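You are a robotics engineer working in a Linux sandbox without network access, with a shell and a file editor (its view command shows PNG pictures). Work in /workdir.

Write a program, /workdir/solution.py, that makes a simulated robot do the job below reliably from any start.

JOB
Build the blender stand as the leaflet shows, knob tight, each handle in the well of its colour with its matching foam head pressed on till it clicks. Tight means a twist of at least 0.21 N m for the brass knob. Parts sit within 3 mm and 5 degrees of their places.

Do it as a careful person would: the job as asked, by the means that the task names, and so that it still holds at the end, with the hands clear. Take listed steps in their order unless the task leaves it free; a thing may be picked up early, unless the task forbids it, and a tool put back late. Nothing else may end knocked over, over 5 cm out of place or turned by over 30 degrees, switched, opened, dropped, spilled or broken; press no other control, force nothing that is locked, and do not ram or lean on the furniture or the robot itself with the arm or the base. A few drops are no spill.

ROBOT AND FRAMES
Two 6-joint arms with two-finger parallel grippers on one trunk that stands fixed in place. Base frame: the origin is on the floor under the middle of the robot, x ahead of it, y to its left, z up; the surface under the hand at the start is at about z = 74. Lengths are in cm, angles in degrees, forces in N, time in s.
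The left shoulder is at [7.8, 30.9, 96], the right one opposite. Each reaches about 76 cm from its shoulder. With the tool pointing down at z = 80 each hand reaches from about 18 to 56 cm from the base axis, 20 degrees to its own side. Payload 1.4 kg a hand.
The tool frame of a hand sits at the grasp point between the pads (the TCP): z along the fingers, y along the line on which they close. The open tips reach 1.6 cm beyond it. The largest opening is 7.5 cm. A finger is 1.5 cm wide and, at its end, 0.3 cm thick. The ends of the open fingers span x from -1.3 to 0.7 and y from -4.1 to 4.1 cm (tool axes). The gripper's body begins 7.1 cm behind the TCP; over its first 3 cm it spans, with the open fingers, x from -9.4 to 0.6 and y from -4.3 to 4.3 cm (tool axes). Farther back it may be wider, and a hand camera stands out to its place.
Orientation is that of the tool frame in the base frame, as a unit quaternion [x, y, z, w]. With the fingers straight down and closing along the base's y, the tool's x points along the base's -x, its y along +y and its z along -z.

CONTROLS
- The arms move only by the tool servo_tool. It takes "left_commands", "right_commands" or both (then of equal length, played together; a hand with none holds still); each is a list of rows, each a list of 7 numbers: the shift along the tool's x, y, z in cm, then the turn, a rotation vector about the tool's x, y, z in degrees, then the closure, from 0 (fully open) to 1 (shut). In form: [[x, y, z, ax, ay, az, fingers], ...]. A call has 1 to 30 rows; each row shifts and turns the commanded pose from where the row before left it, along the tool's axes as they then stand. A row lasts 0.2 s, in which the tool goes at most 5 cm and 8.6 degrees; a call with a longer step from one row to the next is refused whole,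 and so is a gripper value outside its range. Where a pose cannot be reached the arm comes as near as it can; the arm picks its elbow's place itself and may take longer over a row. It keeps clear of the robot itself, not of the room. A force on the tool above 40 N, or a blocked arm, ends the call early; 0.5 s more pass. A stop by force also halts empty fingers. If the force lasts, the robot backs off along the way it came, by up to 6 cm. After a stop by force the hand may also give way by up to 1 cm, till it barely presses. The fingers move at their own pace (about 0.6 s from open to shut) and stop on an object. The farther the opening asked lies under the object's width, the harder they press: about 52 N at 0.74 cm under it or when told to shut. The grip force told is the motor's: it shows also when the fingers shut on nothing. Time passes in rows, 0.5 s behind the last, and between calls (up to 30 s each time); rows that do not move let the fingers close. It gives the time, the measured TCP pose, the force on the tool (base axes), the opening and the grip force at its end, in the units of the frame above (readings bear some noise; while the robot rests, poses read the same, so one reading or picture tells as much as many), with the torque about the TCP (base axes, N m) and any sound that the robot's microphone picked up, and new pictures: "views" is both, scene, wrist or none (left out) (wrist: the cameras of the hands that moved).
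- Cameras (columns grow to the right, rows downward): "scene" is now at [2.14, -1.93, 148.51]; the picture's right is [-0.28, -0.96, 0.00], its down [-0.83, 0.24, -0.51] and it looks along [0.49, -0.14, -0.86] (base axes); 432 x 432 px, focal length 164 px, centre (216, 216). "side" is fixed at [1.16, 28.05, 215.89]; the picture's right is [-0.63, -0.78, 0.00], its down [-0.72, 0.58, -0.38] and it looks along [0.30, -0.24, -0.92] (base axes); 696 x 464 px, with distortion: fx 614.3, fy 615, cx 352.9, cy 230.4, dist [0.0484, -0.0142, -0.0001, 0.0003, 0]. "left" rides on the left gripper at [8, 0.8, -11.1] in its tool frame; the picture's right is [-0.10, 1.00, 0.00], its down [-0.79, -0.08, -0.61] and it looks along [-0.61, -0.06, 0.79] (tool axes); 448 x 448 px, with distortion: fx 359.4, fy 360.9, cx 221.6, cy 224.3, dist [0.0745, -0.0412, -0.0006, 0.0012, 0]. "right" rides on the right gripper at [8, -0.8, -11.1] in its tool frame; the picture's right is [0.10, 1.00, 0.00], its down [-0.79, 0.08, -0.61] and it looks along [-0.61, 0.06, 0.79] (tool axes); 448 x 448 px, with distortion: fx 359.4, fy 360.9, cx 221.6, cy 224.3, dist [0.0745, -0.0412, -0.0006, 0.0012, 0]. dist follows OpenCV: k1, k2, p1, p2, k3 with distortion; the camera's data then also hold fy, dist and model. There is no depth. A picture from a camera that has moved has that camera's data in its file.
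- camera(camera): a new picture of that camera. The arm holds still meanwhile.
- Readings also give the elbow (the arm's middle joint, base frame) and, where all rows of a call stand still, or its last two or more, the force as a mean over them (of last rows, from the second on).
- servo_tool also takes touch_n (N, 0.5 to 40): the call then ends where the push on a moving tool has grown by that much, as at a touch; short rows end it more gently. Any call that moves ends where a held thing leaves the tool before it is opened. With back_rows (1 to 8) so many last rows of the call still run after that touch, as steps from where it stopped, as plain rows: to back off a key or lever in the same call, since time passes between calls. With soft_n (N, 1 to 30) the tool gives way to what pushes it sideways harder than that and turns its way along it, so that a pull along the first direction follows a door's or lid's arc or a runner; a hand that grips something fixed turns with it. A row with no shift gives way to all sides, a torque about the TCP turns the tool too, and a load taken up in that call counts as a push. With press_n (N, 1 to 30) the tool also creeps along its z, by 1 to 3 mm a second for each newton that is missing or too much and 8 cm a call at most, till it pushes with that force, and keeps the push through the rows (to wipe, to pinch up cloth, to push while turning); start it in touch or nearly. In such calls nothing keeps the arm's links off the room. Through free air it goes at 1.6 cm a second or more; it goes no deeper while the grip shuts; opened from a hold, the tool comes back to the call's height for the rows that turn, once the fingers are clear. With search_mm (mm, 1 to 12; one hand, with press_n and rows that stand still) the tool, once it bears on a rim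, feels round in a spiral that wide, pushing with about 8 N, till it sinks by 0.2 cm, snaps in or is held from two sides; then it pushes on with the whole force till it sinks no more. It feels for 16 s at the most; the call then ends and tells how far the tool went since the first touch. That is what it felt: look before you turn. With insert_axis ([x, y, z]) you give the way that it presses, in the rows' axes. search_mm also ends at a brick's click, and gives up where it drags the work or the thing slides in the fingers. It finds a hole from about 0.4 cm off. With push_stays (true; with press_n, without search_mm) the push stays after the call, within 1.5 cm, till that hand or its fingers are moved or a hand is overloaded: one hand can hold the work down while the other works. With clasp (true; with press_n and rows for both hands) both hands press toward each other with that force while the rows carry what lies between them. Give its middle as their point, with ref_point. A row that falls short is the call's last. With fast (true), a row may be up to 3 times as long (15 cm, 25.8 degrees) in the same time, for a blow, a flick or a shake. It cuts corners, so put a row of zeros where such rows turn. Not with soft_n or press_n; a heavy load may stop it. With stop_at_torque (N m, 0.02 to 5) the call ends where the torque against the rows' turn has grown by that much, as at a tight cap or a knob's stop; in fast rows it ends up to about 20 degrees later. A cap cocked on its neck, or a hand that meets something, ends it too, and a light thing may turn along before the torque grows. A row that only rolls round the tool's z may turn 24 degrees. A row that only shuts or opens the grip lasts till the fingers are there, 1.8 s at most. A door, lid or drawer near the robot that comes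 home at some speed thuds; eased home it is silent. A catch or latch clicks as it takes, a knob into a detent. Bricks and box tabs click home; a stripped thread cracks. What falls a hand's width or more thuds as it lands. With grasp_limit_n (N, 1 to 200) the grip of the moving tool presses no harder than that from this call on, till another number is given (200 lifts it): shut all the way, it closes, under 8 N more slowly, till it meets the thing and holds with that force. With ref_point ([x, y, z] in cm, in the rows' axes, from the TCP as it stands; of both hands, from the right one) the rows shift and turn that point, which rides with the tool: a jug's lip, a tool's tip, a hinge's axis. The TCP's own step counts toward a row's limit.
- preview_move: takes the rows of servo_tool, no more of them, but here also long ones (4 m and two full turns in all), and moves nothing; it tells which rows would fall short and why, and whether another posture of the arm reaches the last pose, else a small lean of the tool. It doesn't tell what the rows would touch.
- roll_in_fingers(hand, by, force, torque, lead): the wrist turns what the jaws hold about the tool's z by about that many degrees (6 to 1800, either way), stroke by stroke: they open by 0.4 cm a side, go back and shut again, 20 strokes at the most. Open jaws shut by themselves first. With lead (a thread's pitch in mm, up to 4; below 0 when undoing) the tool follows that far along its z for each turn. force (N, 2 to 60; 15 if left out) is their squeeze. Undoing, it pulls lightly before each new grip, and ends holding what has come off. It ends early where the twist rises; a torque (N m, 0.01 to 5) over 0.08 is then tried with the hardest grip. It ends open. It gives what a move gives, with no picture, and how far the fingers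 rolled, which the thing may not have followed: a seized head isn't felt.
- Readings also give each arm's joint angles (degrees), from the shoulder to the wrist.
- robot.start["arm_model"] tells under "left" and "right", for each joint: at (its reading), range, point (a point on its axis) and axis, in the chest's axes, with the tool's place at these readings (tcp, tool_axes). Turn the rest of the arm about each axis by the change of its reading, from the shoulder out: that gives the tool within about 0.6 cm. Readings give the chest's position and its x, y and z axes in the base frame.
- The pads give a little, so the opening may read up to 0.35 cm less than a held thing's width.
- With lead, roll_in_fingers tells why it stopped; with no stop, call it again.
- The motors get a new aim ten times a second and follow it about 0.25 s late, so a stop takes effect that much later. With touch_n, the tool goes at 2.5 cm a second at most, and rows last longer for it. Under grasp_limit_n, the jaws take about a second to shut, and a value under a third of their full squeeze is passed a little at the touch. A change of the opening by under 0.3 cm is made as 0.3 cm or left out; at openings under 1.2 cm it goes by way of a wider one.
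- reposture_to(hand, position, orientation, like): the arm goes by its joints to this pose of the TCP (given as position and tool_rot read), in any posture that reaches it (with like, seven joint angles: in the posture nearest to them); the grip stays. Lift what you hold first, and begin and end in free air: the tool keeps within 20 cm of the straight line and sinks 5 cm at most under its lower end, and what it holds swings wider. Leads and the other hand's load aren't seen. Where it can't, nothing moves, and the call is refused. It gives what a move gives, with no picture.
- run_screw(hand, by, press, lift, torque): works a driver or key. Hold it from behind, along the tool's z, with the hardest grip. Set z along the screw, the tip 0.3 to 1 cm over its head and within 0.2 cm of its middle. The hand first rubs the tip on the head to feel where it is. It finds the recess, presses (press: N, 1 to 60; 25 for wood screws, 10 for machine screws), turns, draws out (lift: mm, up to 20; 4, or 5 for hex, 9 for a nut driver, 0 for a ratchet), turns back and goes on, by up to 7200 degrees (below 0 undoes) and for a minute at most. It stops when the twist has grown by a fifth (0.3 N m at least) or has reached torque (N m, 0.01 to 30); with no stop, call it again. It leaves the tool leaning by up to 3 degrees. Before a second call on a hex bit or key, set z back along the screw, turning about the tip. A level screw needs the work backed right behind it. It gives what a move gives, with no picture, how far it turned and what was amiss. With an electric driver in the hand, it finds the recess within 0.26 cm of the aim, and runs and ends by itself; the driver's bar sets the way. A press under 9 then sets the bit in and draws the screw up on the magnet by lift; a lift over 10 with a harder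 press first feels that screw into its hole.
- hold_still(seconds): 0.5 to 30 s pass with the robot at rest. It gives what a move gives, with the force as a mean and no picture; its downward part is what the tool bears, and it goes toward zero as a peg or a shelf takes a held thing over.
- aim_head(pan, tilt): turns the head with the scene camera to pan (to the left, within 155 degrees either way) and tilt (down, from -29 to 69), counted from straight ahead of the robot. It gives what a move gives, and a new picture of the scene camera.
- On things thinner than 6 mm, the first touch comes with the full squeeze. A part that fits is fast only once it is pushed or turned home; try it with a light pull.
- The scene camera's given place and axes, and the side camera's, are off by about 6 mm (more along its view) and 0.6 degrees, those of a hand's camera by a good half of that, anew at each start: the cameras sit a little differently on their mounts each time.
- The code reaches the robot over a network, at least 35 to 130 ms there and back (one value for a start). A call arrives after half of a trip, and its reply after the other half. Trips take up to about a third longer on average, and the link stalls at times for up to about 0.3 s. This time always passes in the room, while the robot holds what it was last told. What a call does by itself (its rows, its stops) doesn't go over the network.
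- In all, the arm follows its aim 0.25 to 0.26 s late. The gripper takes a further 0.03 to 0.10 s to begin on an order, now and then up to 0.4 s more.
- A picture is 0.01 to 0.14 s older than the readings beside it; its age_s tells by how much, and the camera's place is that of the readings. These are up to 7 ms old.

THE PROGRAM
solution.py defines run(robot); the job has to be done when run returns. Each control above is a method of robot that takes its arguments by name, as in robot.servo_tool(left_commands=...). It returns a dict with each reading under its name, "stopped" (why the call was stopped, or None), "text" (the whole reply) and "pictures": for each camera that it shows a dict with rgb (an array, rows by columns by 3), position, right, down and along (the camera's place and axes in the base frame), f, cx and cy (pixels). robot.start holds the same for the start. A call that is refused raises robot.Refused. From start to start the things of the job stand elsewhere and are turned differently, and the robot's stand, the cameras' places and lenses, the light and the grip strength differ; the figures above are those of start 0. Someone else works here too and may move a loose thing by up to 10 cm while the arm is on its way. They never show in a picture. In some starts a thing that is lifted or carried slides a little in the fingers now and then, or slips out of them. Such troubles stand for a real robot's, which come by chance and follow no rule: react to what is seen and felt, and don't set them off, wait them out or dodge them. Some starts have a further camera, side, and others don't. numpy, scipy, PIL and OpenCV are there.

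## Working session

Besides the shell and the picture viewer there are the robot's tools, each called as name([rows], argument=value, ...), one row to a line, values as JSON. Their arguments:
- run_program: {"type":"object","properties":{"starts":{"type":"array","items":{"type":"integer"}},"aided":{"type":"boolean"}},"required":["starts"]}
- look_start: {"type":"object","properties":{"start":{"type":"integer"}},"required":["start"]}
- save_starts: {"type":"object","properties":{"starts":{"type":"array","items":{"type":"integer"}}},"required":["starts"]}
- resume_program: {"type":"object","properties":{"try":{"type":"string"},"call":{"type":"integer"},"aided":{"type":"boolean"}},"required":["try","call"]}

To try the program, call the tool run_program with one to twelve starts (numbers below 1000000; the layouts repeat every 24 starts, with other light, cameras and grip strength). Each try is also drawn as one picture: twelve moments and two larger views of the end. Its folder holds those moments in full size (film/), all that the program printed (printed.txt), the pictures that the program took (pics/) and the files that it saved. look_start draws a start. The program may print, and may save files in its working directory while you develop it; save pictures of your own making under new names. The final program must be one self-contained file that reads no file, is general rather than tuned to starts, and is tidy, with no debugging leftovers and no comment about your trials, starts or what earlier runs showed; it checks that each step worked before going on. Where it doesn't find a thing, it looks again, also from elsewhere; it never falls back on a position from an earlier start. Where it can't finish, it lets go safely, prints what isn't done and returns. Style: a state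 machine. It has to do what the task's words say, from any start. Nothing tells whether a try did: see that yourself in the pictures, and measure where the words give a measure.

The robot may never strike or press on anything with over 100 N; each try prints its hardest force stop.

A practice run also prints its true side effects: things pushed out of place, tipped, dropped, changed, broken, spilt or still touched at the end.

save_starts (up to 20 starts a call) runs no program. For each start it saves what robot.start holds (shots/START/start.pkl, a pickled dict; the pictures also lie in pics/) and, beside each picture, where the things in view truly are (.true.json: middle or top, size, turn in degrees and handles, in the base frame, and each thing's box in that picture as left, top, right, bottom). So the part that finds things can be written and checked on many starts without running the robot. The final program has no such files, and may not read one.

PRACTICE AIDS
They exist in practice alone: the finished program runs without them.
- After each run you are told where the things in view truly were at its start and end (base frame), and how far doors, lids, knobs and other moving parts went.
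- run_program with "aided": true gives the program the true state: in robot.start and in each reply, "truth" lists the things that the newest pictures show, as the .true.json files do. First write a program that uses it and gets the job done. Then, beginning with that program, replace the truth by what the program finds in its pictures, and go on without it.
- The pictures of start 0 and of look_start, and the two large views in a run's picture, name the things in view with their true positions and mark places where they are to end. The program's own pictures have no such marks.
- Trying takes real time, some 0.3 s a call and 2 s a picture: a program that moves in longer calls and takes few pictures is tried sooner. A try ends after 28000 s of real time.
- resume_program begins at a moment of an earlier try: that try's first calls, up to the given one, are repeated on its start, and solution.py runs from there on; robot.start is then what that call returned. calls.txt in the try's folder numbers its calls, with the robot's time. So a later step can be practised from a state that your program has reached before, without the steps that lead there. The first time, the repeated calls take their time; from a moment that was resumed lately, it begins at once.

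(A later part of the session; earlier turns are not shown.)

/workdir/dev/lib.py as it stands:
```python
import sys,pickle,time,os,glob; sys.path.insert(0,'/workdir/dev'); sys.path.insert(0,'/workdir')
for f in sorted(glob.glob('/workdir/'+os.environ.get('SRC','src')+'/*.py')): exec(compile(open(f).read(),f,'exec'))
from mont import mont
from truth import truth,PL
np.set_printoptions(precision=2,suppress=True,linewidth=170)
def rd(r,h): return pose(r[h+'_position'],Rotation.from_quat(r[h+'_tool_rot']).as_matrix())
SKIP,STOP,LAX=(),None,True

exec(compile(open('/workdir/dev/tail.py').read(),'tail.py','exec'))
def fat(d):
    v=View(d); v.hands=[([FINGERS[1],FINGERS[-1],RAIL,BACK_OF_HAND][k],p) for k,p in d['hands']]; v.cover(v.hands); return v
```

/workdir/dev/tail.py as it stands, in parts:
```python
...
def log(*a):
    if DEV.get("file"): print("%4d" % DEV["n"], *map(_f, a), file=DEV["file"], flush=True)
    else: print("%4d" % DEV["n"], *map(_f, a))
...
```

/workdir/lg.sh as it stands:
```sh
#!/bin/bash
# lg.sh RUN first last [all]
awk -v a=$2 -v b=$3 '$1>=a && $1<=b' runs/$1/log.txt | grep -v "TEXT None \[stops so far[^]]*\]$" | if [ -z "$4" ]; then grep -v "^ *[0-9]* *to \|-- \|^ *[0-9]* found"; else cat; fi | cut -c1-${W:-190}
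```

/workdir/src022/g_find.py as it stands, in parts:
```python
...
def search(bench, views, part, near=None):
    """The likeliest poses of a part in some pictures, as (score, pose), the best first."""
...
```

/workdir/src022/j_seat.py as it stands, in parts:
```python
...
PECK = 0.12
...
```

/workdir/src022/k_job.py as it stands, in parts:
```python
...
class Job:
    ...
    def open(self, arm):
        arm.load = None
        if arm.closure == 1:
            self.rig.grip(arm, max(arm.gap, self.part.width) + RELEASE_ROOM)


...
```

```bash
cd /workdir; ls runs/022_start80 | head -20; cat runs/022_start80/printed.txt | head -5; tail -3 runs/022_start80/calls.txt
```

```text
calls.txt
film
film.png
log.pkl
log.txt
pics
printed.txt
solution.py
1655 3029.0 s servo_tool
1656 3030.6 s servo_tool
1657 3035.0 s servo_tool
```

```bash
cd /workdir; W=200 ./lg.sh 022_start80 54 112 all | grep -v "^ *[0-9]* *-- \| found "; W=200 ./lg.sh 022_start95 54 122 | grep -v "^ *[0-9]* *-- \| found "
```

```text
  54 plate [60.76 -2.29 76.59] -0.29 17 [[0.32 0.45 0.15 0.01 2.17 4.26] [0.34 0.28 0.32 0.54 1.50 -1.26]]
  54 rack [-15.60 22.80 0.41] 0.28
  54 rack [-6.00 22.40 0.41] 0.27
  54 shut in []
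  59 inspect spacer [73.17 16.79 74.76] slope 0.02 yaw 11.76 share 0.97 90 like 0.88 [0.02 0.02 0.02] [1.84 1.84 1.84]
  59 pick left cost 4.54 angles [-7.58 73.58 49.13 4.12 16.80 12.21] tilt 54.98
  62 hover [0.10 -0.23 -0.14] share 1.00 88
  68 grasp: miss [-0.00 -0.03 0.09 0.10 -0.11 -0.18] gap 2.64 of 2.80 force [-2.22 0.37 2.61] moved [-0.04 -0.02 0.05 -0.03 -0.33 0.10] sag [-0.03 -0.09 0.22 -0.36 0.05 -0.13]
  70 held [0.03 -0.09 0.03 -0.37 0.04 0.24] share 0.92 45 gap 2.64
  70 put True [60.76 -2.29 76.59] slope 0.00 angles [-28.30 57.32 78.15 -9.91 9.70 7.62] tilt 55.02
  71 observer 79.46 [-20.69 -15.88 6.99]
  73    to 12.56 [-0.02 0.06 0.03 -0.04 0.22 0.25] F [-7.78 4.06 0.12] T [0.03 0.06 -0.07] rise 12.59
  74    to 12.35 [0.03 -0.00 0.11 -0.09 0.11 0.22] F [-3.77 2.44 1.61] T [0.08 0.07 -0.03] rise 12.46
  75   sight: change [-0.09 -0.01 0.15 -0.06 0.04 2.55] share 0.94 75 at [-0.05 -0.01 12.60 -0.14 0.16 2.77] [0.10 0.10]
  76    to 12.31 [0.10 -0.02 0.17 -0.02 -0.33 0.37] F [-8.19 3.68 -0.31] T [-0.03 -0.05 0.09] rise 12.48
  77    to 12.02 [-0.05 -0.01 0.06 0.06 -0.06 0.03] F [-0.59 -0.02 2.64] T [0.08 0.13 0.05] rise 12.10
  78    to 11.74 [0.05 0.07 0.05 0.14 -0.06 0.09] F [-1.84 -0.07 2.71] T [0.06 0.10 0.09] rise 11.81
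  79    to 11.45 [-0.05 0.08 0.01 0.11 -0.01 0.10] F [0.63 -0.74 2.65] T [0.09 0.06 0.06] rise 11.48
  80   sight: change [0.00 0.00 -0.03 0.45 0.10 2.39] share 0.97 77 at [-0.05 0.07 11.43 0.53 0.08 2.46] [0.10 0.10]
  81    to 11.18 [-0.06 0.10 0.01 0.19 0.05 0.10] F [-7.76 3.40 0.60] T [0.04 0.08 0.10] rise 11.18
  82    to 10.92 [-0.10 -0.00 0.08 0.22 0.06 0.00] F [-3.31 1.60 2.19] T [0.07 0.09 0.10] rise 11.01
  83    to 10.66 [0.03 0.05 -0.07 0.23 0.07 0.04] F [-4.67 1.65 1.67] T [0.09 0.08 0.12] rise 10.59
  84    to 10.41 [0.06 0.06 -0.01 0.25 0.12 0.04] F [-5.89 2.24 1.48] T [0.09 0.07 0.10] rise 10.40
  85    to 10.15 [-0.05 0.00 -0.14 0.13 -0.03 -0.03] F [1.89 -1.05 2.41] T [0.05 0.10 0.04] rise 10.01
  86    to 9.77 [-0.03 -0.08 -0.07 0.04 -0.23 -0.07] F [-2.02 1.01 2.09] T [0.02 0.07 0.06] rise 9.70
  87    to 9.53 [0.02 0.00 0.09 0.06 -0.19 0.02] F [-4.33 1.82 2.06] T [0.07 0.11 0.08] rise 9.62
  88    to 9.28 [-0.03 -0.03 0.03 0.02 -0.14 -0.13] F [-0.72 0.23 3.06] T [0.07 0.10 0.07] rise 9.33
  89    to 9.04 [0.00 0.01 0.10 0.03 -0.08 -0.05] F [-0.73 -0.56 3.15] T [0.08 0.08 0.10] rise 9.16
  90    to 8.79 [0.00 -0.02 -0.01 0.00 -0.16 -0.08] F [-2.01 1.18 2.95] T [0.08 0.11 0.07] rise 8.80
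  91    to 8.55 [-0.00 0.01 0.01 0.05 -0.08 -0.15] F [-0.97 -0.08 2.80] T [0.07 0.11 0.09] rise 8.58
  92    to 7.98 [-0.04 -0.04 0.02 0.11 0.03 -0.22] F [-0.71 -0.26 2.93] T [0.04 0.09 0.08] rise 8.03
  93    to 7.39 [-0.06 -0.09 -0.10 0.10 0.04 -0.25] F [-0.61 0.35 3.55] T [0.04 0.13 0.02] rise 7.33
  94    to 6.80 [-0.03 -0.06 -0.07 0.14 0.04 -0.25] F [-0.45 -0.31 3.24] T [0.04 0.11 0.04] rise 6.75
  95    to 6.21 [-0.02 -0.00 -0.00 0.16 0.13 -0.28] F [-0.91 -0.14 3.13] T [0.11 0.09 0.09] rise 6.23
  96    to 5.62 [-0.03 0.02 -0.04 0.15 0.20 -0.35] F [-0.64 0.08 3.38] T [0.11 0.10 0.06] rise 5.61
  97    to 5.03 [-0.04 0.00 0.07 0.05 0.00 -0.36] F [-0.40 -0.23 3.31] T [0.07 0.15 0.04] rise 5.12
  98    to 4.43 [-0.04 -0.05 0.07 -0.00 0.04 -0.32] F [-1.86 1.21 3.05] T [0.10 0.10 0.01] rise 4.52
  99    to 3.84 [-0.03 -0.01 -0.02 0.05 0.25 -0.32] F [-3.17 0.99 3.06] T [0.14 0.07 0.06] rise 3.84
 100    to 3.25 [-0.03 0.01 0.07 -0.05 0.12 -0.32] F [-0.84 -0.18 2.98] T [0.08 0.09 0.05] rise 3.34
 101    to 2.66 [-0.03 0.04 0.07 -0.09 0.20 -0.36] F [-2.28 0.04 3.04] T [0.09 0.07 0.05] rise 2.75
 102    to 2.07 [-0.07 -0.05 0.11 -0.17 -0.17 -0.34] F [-0.81 0.38 4.02] T [0.02 0.14 -0.06] rise 2.22
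 103    to 1.48 [-0.07 -0.07 -0.02 -0.14 -0.07 -0.29] F [-2.70 1.47 2.79] T [0.01 0.13 -0.01] rise 1.47
 104    to 0.88 [-0.03 0.02 -0.07 -0.12 -0.03 -0.19] F [-0.25 0.12 3.61] T [0.02 0.10 -0.06] rise 0.85
 105    to 0.29 [-0.04 0.05 -0.05 -0.11 -0.01 -0.17] F [-0.46 0.12 3.35] T [0.04 0.10 -0.01] rise 0.27
 106    to -0.30 [-0.05 0.01 0.27 -0.22 -0.15 -0.22] F [-6.74 3.76 7.35] T [0.17 0.05 0.05] rise 0.09
 109 check spacer [0.00 0.00 0.00] slope 0.00 yaw 0.00 share 0.00 0 sz 0.30 [0.10 0.10]
 112 check spacer [0.01 -0.01 0.00] slope 0.04 yaw -0.10 share 1.00 26 sz 0.04 [0.10]
  54 plate [45.51 -8.30 76.60] -1.97 17 [[-2.11 0.38 0.01 -1.80 -1.19 -1.39] [-2.48 0.46 0.35 2.86 -0.42 1.84]]
  54 rack [-6.00 22.80 0.40] 0.30
  54 rack [-15.60 22.80 0.40] 0.25
  54 shut in []
  59 inspect spacer [51.12 8.72 74.76] slope 0.04 yaw -44.06 share 0.99 93 like 0.89 [0.04 0.04 0.04] [1.88 1.88 1.88]
  59 pick left cost 0.58 angles [-28.30 39.99 105.99 -4.36 -12.26 -14.95] tilt 40.00
  62 hover [-0.05 -0.05 -0.12] share 0.94 92
  68 grasp: miss [-0.04 -0.01 -0.01 0.00 0.22 0.28] gap 2.67 of 2.80 force [-0.70 0.37 3.82] moved [-0.08 0.06 0.05 -0.03 -0.16 -0.11] sag [0.04 -0.10 -0.11 -0.07 -0.01 0.08]
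  70 held [-0.01 0.06 -0.05 -0.36 0.12 -0.17] share 0.93 68 gap 2.67
  70 put True [45.51 -8.30 76.60] slope 0.00 angles [-41.95 45.95 89.96 4.31 9.43 11.11] tilt 40.70
  71 observer 105.37 [-17.94 -17.94 9.23]
  75   sight: change [-0.08 -0.01 0.09 -0.08 0.15 -1.33] share 0.97 100 at [-0.18 -0.04 12.39 -0.11 0.29 -1.49] [0.10 0.10]
  80   sight: change [-0.04 0.04 -0.05 -0.07 -0.01 -2.25] share 0.97 101 at [0.02 0.08 11.47 0.03 -0.12 -2.25] [0.10 0.10]
 109 check spacer [0.00 0.00 0.04] slope 0.00 yaw -0.15 share 0.89 8 sz 0.03 [0.10 0.10]
 114 inspect disc [48.08 -32.18 74.75] slope 0.10 yaw -1.98 share 0.96 176 like 0.89 [0.10 0.10 0.10] [1.85 1.85 1.85]
 114 pick right cost 0.10 angles [-3.06 40.32 97.43 27.88 -4.04 -15.57] tilt 14.92
 117 hover [-0.04 0.29 -0.20] share 1.00 174
```

```bash
cd /workdir; python3 - <<'E'
import re,glob
for r in sorted(glob.glob('runs/022_*')):
    cur=None; out={}
    for l in open(r+'/log.txt'):
        m=re.search(r'-- (\w+) (spacer|sleeve|disc|knob)',l)
        if m:
            cur=m.group(2)
            if m.group(1)=='approach': out[cur]=[]
        if cur in('spacer','sleeve','disc'):
            m=re.search(r'(held|sight: change) \[([^\]]*)\]',l)
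            if m: out[cur].append(float(m.group(2).split()[5]))
            if 'PECK' in l: out[cur].append('P')
    print(r[-2:],{k:v for k,v in out.items() if k!='knob'})
E
```

```text
77 {'spacer': [0.25, -0.98, -0.64], 'disc': [-0.12, -0.37, -0.08], 'sleeve': [0.67, -0.17, -2.02]}
78 {'spacer': [-0.24, -3.08, 1.99], 'disc': [-0.13, 0.08, 0.14], 'sleeve': [-0.08, -1.42, -0.73, 'P', -0.41]}
79 {'spacer': [0.29, 2.1, -0.38], 'disc': [0.08, 0.02, -0.03], 'sleeve': [0.57, 0.95, 0.23]}
80 {'spacer': [0.24, 2.55, 2.39], 'disc': [0.2, 0.05, -0.07], 'sleeve': [0.11, -1.22, 3.26]}
81 {'spacer': [-0.17, -0.28, 0.4], 'disc': [-0.19, -0.16, -0.52], 'sleeve': [0.07, 0.03, 0.35]}
85 {'spacer': [-0.04, -0.86, -0.66], 'disc': [0.23, -0.15, -0.02], 'sleeve': [-0.03, -1.85, 0.86, 'P', 1.71]}
87 {'spacer': [-0.03, 0.0, 0.52], 'disc': [0.23, -0.2, -0.05, 'P', 0.11], 'sleeve': [0.03, -3.79, 0.79]}Traceback (most recent call last):
  File "<stdin>", line 11, in <module>
KeyError: 'disc'
```

```bash
cd /workdir; cat > dev/pecks.py <<'E'
import re,glob,sys
for r in sorted(glob.glob('/workdir/runs/'+sys.argv[1]+'*')):
    cur=None; out=[]; rise=None; tilt=None; sl=''; hand=''
    for l in open(r+'/log.txt'):
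        m=re.search(r'-- (\w+) (.+)',l)
        if m: cur=m.group(2).strip()
        m=re.search(r'put True.*tilt (\S+)',l)
        if m: tilt=float(m.group(1))
        m=re.search(r'pick (\w)',l)
        if m: hand=m.group(1)
        m=re.search(r'sight: change.*\[([^\]]*)\]$',l.strip())
        if m: sl='U' if '4.00' in m.group(1) else ''
        m=re.search(r'rise (\S+)',l)
        if m: rise=float(m.group(1))
        m=re.search(r'^ *(\d+) +PECK (\d+)',l)
        if m:
            if out and out[-1][0]==cur: out[-1][2].append('%.1f%s'%(rise,sl))
            else: out.append([cur,'@%s %s t%.0f'%(m.group(1),hand,tilt),['%.1f%s'%(rise,sl)]])
    print(r[-2:],'; '.join('%s %s %s'%(a,b,','.join(c)) for a,b,c in out))
E
python3 dev/pecks.py 022; python3 dev/pecks.py 019; cat /tmp/an1.txt /tmp/an2.txt | grep start
```

```text
77 orange head @1085 l t29 0.6; pink head @1132 r t17 0.9
78 sleeve @195 l t41 3.9; knob @248 r t35 1.1; teal head @957 r t39 0.7; yellow head @1084 r t27 0.9,0.8,0.7,0.7; purple head @1164 l t33 0.7,0.6,0.6,0.6,0.6,0.5,0.5,0.4; red head @1381 r t26 0.8
79 purple head @1066 l t28 0.9; yellow head @1114 r t20 1.0; red head @1272 r t15 0.7
80 orange head @1284 r t28 0.7
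81 knob @265 l t30 1.1,0.9,1.0,1.0,1.0,1.0,1.0,1.0; teal head @917 l t31 0.5,0.6; blue head @979 l t28 0.8,0.7; purple head @1085 l t34 0.8; pink head @1177 r t29 0.6; orange head @1226 l t23 0.7,0.7
85 sleeve @194 l t41 3.9; teal handle @457 r t19 0.4; green handle @515 r t28 0.5,0.4,0.4,0.6; yellow handle @739 r t29 0.5; purple handle @798 r t21 0.4; orange handle @857 r t29 0.5; purple head @1185 l t22 0.8,0.9
87 disc @143 r t35 6.2U; purple head @1183 l t27 0.6
90 pink handle @987 l t27 4.6; teal handle @1140 r t22 4.5U,4.4U,4.4U; teal head @1259 r t22 0.6; blue head @1595 r t27 0.6
91 sleeve @224 l t41 4.1,4.0; purple head @1051 r t28 0.9,0.6,0.7,0.7; red head @1257 r t25 0.9
92 green handle @598 r t54 4.4; teal head @958 l t33 0.6,0.5,0.6,0.6; red head @1278 r t19 0.7,0.8
93 blue head @1003 l t25 0.8,0.8; purple head @1158 r t19 0.7; orange head @1342 r t26 0.9
95 disc @144 r t15 6.5U; orange handle @746 r t21 4.3,4.0,4.2,4.1; teal head @960 r t17 0.6,0.6,1.0; yellow head @1138 r t19 0.9; orange head @1220 l t24 0.6
48 yellow head @1079 r t62 0.7,0.7,0.4
49 purple head @1134 l t33 0.5,0.6; pink head @1225 r t23 0.5,0.6; red head @1287 r t20 0.8
50 yellow head @1037 r t21 0.8; purple head @1087 r t36 0.7; orange head @1134 r t19 0.8; pink head @1183 r t23 0.7,0.7
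51 teal head @906 l t62 3.8,3.8,3.8,3.9,3.6,3.7,3.8,4.0,3.5,3.3; yellow head @1148 r t21 0.8; orange head @1238 r t18 0.8
52 blue head @866 l t24 0.8,0.8; purple head @965 r t42 0.7; pink head @1054 r t19 0.8
58 knob @234 l t25 1.2; blue head @919 l t23 0.8,0.8; yellow head @1059 r t28 0.6,0.5,0.2; yellow handle @1215 r t46 4.2; orange head @1366 r t29 0.8,0.6
59 green head @914 r t27 0.7; yellow head @1012 r t74 0.3,0.1,0.2; purple head @1091 l t23 0.9
60 purple head @1030 l t17 0.8
62 
64 green head @1048 l t47 0.5
65 teal head @1093 r t17 0.9; pink head @1361 r t17 0.8
70 purple head @1004 r t28 0.6,0.6; yellow head @1065 r t16 0.9; pink head @1114 r t17 0.9; orange head @1164 r t29 0.8,0.7; red head @1222 r t12 1.0
022_start85 81 1427
022_start78 80 1409
022_start92 73 1313
022_start80 72 1657
022_start90 76 1624
022_start93 75 1405
```

```bash
cd /workdir && wc -l src/*.py && ls an/ && ps aux | grep -v grep | grep "an.py" | head
```

```text
   195 src/a_geom.py
   134 src/b_view.py
   187 src/c_fit.py
    31 src/d_hand.py
   178 src/e_parts.py
   181 src/f_bench.py
   204 src/g_find.py
   127 src/g_measure.py
   282 src/h_arm.py
   289 src/i_plan.py
   145 src/j_scout.py
   254 src/j_seat.py
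   308 src/k_job.py
  2515 total
022_start78.pkl
022_start79.pkl
022_start80.pkl
022_start85.pkl
022_start90.pkl
022_start92.pkl
022_start93.pkl
022_start95.pkl
```

```bash
cd /workdir && sed -n 1,520p src/k_job.py
```

```text
# ---------------------------------------------------------------------------------------------- the job

PATIENCE = 8  # troubles and detours with one part before it is given up


class Job:
    """The state machine. Each state is a method that returns the next one."""

    def __init__(self, robot):
        self.robot, self.rig = robot, Rig(robot)
        self.bench = self.planner = self.scout = None
        self.part = self.choice = self.arm = self.fitter = None
        self.aside, self.shut_in = False, []  # whether the part is only to be set down elsewhere; others that are
        self.troubles, self.reviews = Counter(), 0

    def run(self):
        state = self.survey
        while state:
            log("--", state.__name__, self.part.name if self.part else "")  # dev
            try:
                state = state()
            except (Trouble, ArithmeticError, ValueError, LookupError, cv2.error) as trouble:
                print(f"Trouble: {trouble}.")
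                if not isinstance(trouble, Trouble): log("CRASH", traceback.format_exc())  # dev
                self.troubles[self.part] += 1
                state = self.recover if self.troubles[self.part] < PATIENCE + 3 else self.finish

    # ------------------------------------------------------------------ finding things

    def survey(self):
        """Finds the plate, calibrates the arms on it and maps the table."""
        for arm in self.rig.arms:
            self.rig.follow(arm, [arm.kinematics.solve(parking(arm))[0]], rest=0)
        for pan, tilt in ((0, 55), (-20, 45), (20, 45), (0, 65)):
            rough, score = spot_plate(View(self.robot.aim_head(pan=pan, tilt=tilt)["pictures"]["scene"]), (25, -35), (75, 35))
            if score > 3:
                break
        else:
            raise Trouble("the base plate is nowhere to be seen")
        bench = self.bench = Bench(rough)
        self.planner = Planner(self.rig, bench)
        self.scout = Scout(self.rig, bench, self.planner)
        shots = self.scout.sweep(SURVEY + ROUND_THE_PLATE)
        sightings = [(shot, *seen) for shot in shots for seen in [sight_plate(shot, rough)] if seen]
        bench.frame = bench.plate = calibrate(self.rig.arms, sightings, rough)
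        log("plate", self.bench.plate[:3, 3], heading(self.bench.plate[:3, 0]), len(sightings), [a.offsets for a in self.rig.arms])  # dev
        take_stock(bench, [view_of(shot) for shot in shots])
        self.shut_in = [part for part in bench.parts.values() if self.planner.shut_in(part)]
        log("shut in", [part.name for part in self.shut_in])  # dev
        return self.choose

    def choose(self):
        """The next part of the leaflet's first open step: far seats first, and what gave trouble last."""
        todo = [part for part in self.bench.parts.values() if not part.seated]
        if not todo:
            return self.review
        self.shut_in = [part for part in self.shut_in if self.troubles[part] < 5]
        part = min(self.shut_in or todo, key=lambda p: (p.step, self.troubles[p] // 3, -self.bench.seat(p)[0, 3]))
        self.part, self.aside, self.fitter = part, bool(self.shut_in), None
        if self.part.name in SKIP: self.part.seated = True; return self.choose  # dev
        if self.part.kind == STOP: return None  # dev
        return self.locate if self.troubles[part] < PATIENCE else self.finish

    def locate(self):
        """Takes a close look at the part. After trouble with a head, its bare handle is looked at too."""
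        part, bench = self.part, self.bench
        self.rig.head = part if part.kind == "head" else None
        found = None if part.pose is None else self.scout.inspect(part, part.pose)
        if found is None:
            part.lose()
            found = self.scout.hunt(part, part.last_seen)
        if found is None:
            self.troubles[part] += 1
            raise Trouble(f"the {part.name} is nowhere to be seen")
        part.pose, part.keyed = found, not part.square or slope_of(found) < 25
        bench.allow_for(part)
        if part.kind == "head" and self.troubles[part] and not bench.over_seat(part, found):
            handle = bench.parts[part.mates[0]]
            if handle.seated and not self.scout.witness(handle):
                handle.seated = False
                return self.choose
        return self.plan

    def plan(self):
        """Chooses the arm and the grip. With none, what is in the way is moved first, or the part is drawn nearer."""
        self.choice = self.planner.pick(self.part, self.aside)
        blocker = None if self.choice else self.planner.blocker(self.part)
        if blocker:
            self.troubles[self.part] += 1
            self.part, self.aside = blocker, True
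            return self.locate
        self.choice = self.choice or self.planner.rake(self.part)
        if self.choice is None:
            raise Trouble(f"no way to take the {self.part.name}")
        return self.approach

    # ------------------------------------------------------------------ taking a part

    def approach(self):
        part, choice = self.part, self.choice
        arm, part.pose = choice.arm, choice.pose
        self.arm = arm
        log("pick", arm.hand, "cost", choice.cost, "angles", arm.kinematics.solve(choice.pose @ choice.grip)[0], "tilt", angle_between((choice.pose @ choice.grip)[:3, 2], -Z))  # dev
        self.scout.park(self.rig.other(arm))
        self.rig.grip(arm, choice.opening, rows=0)
        self.scout.go(arm, shifted(part.pose @ choice.grip, PICK_RISE * Z))
        views = self.rig.look(arm)
        found = refit(sights_of(self.bench, views, part), part.known_shape, part.pose, pose(part.middle),
                      [0.4, 0.4, 0.3, 1.5, 1.5, 1.5])
        log("hover", found.pose[:3, 3] - part.pose[:3, 3], "share", found.share, found.count)  # dev
        show("hover", views, part.shape, found.pose)  # dev
        if found.share > 0.45 and found.count >= 15:
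            part.pose = found.pose
        elif not hidden(self.bench.hiders((part.name, "post")), apply(part.pose, part.grip * Z), views[0].eye[None], 0.5)[0]:
            raise Trouble(f"the {part.name} isn't where it was")
        return self.descend

    def descend(self):
        part, arm, rig, tool = self.part, self.arm, self.rig, self.part.pose @ self.choice.grip
        rig.straight(arm, shifted(tool, 2.8 * Z))
        rig.settle(arm, shifted(tool, 2.8 * Z))
        for rise in (2, 1.2, 0.6):
            rig.steer(arm, shifted(tool, rise * Z))
            if arm.force[2] > 9:
                rig.straight(arm, shifted(arm.tool, 3 * Z))
                raise Trouble(f"the hand met something on its way to the {part.name}")
        return self.grasp if self.choice.opening else self.draw_nearer

    def draw_nearer(self):
        """Presses lightly on the part with the shut fingertips and pulls it toward the shoulder."""
        part, arm, rig = self.part, self.arm, self.rig
        pull, unloaded = -RAKE * arm.outward(part.middle), arm.force[2]
        for depth in np.arange(-0.3, 1.3, 0.3):
            tool = shifted(part.pose @ self.choice.grip, -depth * Z)
            rig.steer(arm, tool, learn=0.3 * (depth < 0))
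            log("  rake", depth, "miss", arm.tool[:3, 3] - tool[:3, 3], "F", arm.force)  # dev
            if arm.force[2] > unloaded + 4.5 or arm.tool[2, 3] - tool[2, 3] > 0.35:
                break
        part.pose = shifted(part.pose, pull)
        self.troubles[part] += 1
        rig.follow(arm, arm.line(tool, shifted(tool, pull))[0], 0.4, rest=1)
        log("  raked", arm.tool[:3, 3] - tool[:3, 3], "F", arm.force)  # dev
        rig.straight(arm, shifted(tool, pull + PICK_RISE * Z))
        rig.grip(arm, part.width + PICK_ROOM)
        return self.choose

    def grasp(self):
        part, arm, rig = self.part, self.arm, self.rig
        place, tool = part.pose, part.pose @ self.choice.grip
        rig.steer(arm, tool)
        before = arm.tool  # dev
        rig.grip(arm, 0)
        log("grasp: miss", step_to(before, tool), "gap", arm.gap, "of", part.width, "force", arm.force, "moved", step_to(before, arm.tool), "sag", arm.sag)  # dev
        if not part.fills(arm.gap):
            raise Trouble(f"the fingers missed the {part.name}")
        arm.load = Load(part, inverse(arm.tool) @ place @ self.choice.aligned)
        part.lose()
        if self.bench.over_seat(part, place):
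            seat = self.bench.seat(part)
            spin = heading(place[:3, 0]) - heading(seat[:3, 0])
            self.fitter = Fitter(self.scout, arm, seat @ pose(rotation=about(Z, spin - wrap(spin, 90) * part.square)))
            return self.align
        rig.straight(arm, shifted(arm.tool, PICK_RISE * Z))
        return self.heft

    def heft(self):
        """Sees how the part lies in the fingers."""
        views = self.rig.look(self.arm)
        was = self.arm.tool @ self.arm.load.pose  # dev
        found = measure_held(self.bench, self.arm, views, [0.15, 0.15, 0.15, 2, 3, 2])
        log("held", step_to(was, found.pose), "share", found.share, found.count, "gap", self.arm.gap)  # dev
        show("held", views, self.part.shape, found.pose)  # dev
        return self.carry

    def carry(self):
        part, arm = self.part, self.arm
        place, to_seat = self.planner.put(arm, self.aside)
        fitter = Fitter(self.scout, arm, place)
        log("put", to_seat, place[:3, 3], "slope", slope_of(place), "angles", arm.kinematics.solve(fitter.tool_for(0))[0], "tilt", angle_between(fitter.tool_for(0)[:3, 2], -Z))  # dev
        self.scout.park(self.rig.other(arm))
        self.scout.go(arm, fitter.tool_for(part.entry + 2 if to_seat else 4), pace=2.0)
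        self.fitter = fitter
        return self.align if to_seat else self.set_down

    def set_down(self):
        """Puts the part on the mat, to take it anew."""
        self.fitter.touch_down()
        self.part.pose = self.arm.tool @ self.arm.load.pose
        self.let_go(PICK_RISE)
        self.troubles[self.part] += 1
        self.shut_in = [part for part in self.shut_in if part is not self.part]
        return self.choose

    # ------------------------------------------------------------------ putting it in

    def align(self):
        part, fitter = self.part, self.fitter
        fitter.call_observer()
        for rise in (1.4, 0.5):
            if fitter.rise() > part.entry + rise:
                fitter.lower(part.entry + rise, 0.3, 12)
            fitter.sight()
        return {"knob": self.screw_on, "head": self.press_on}.get(part.kind, self.insert)

    def insert(self):
        if self.part.square:
            self.fitter.slide_on()
        else:
            self.fitter.sink()
        return self.release

    def screw_on(self):
        fitter = self.fitter
        fitter.enter(self.part.entry, 0.35, 5)
        fitter.aside = pose()
        self.scout.park(self.rig.other(self.arm))
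        Turner(self.rig, self.planner, self.arm, fitter.tool_for(fitter.rise() - 0.1)).tighten()
        return self.release

    def press_on(self):
        self.fitter.press_on()
        return self.release

    def let_go(self, rise):
        self.open(self.arm)
        self.rig.straight(self.arm, shifted(self.arm.tool, rise * Z))

    def release(self):
        part = self.part
        top = STUD_TOP - part.seat[2] if part.square else part.height
        rise, part.pose = self.fitter.rise(), self.fitter.place
        self.let_go(max(top + 1.8 - part.grip - rise, 2))
        return self.check

    def check(self):
        part = self.part
        views, slack = self.scout.anchored(self.rig.look(*self.rig.arms), apply(part.pose, part.grip * Z))
        part.seated = confirm(self.bench, views, slack, part) or self.scout.witness(part)
        if not part.seated:
            raise Trouble(f"the {part.name} isn't in its place")
        return self.choose

    # ------------------------------------------------------------------ troubles and the end

    def recover(self):
        """Goes on with a part that is still in the hand, or sets it down for a new grip; else starts that part anew."""
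        part, arm, fitter = self.part, self.arm, self.fitter
        if part is None:
            return self.survey
        if arm is None:
            return self.choose
        self.fitter, low = None, arm.tool
        if arm.load is not None and part.fills(arm.gap) and not part.fast:
            self.rig.straight(arm, shifted(low, max(part.entry + 2 - fitter.rise() if fitter else 0, 1) * Z))
            if not part.fast:
                self.aside = self.aside or self.troubles[part] % 2 == 0 or self.troubles[part] >= PATIENCE
                return self.carry if self.aside else self.heft
            self.rig.straight(arm, low)
        if arm.load is not None and part.fast:
            part.pose = self.bench.seat(part) if part.kind == "head" else arm.tool @ arm.load.pose
            self.let_go(3)
            return self.check if part.kind == "head" else self.choose
        if arm.load is not None:
            part.last_seen = apply(arm.tool, PAD)
        self.open(arm)
        return self.choose

    def review(self):
        """Looks the finished stand over from both sides. The heads vouch for what lies under them."""
        self.reviews += 1
        views, middle = [], self.bench.plate[:3, 3] + 7 * Z
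        for arm in self.rig.arms:
            self.scout.park(self.rig.other(arm))
            for aside in (-35, 35):
                views.append(self.scout.look_at(arm, middle, 34, 62, facing(heading(middle - arm.kinematics.root) + aside, 15)))
        views, slack = self.scout.anchored(views, middle)
        for part in self.bench.parts.values():
            if part.kind == "head":
                part.seated = confirm(self.bench, views, slack, part) or self.scout.witness(part)
        done = all(part.seated for part in self.bench.parts.values())
        return self.finish if done or self.reviews > 2 else self.choose

    def finish(self):
        """Sets down what is still held, takes both hands clear and tells how things stand."""
        for arm, step in itertools.product(self.rig.arms, (self.unload, self.open, self.scout.park)) if self.scout else ():
            try:
                step(arm)
            except Trouble as trouble:
                print(f"Trouble: {trouble}.")
        undone = [part.name for part in (self.bench.parts if self.bench else all_parts()).values() if not part.seated]
        print(f"Not done: {', '.join(undone)}." if undone else "The stand is built.")

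    def unload(self, arm):
        if arm.load is not None and not arm.load.part.fast:
            held = arm.tool @ arm.load.pose
            height = held[2, 3] - arm.load.part.depth(held[:3, 2]) - self.bench.floor(held[:3, 3])
            Fitter(self.scout, arm, shifted(held, -height * Z)).touch_down()

    def open(self, arm):
        arm.load = None
        if arm.closure == 1:
            self.rig.grip(arm, max(arm.gap, self.part.width) + RELEASE_ROOM)


def run(robot):
    Job(robot).run()
```

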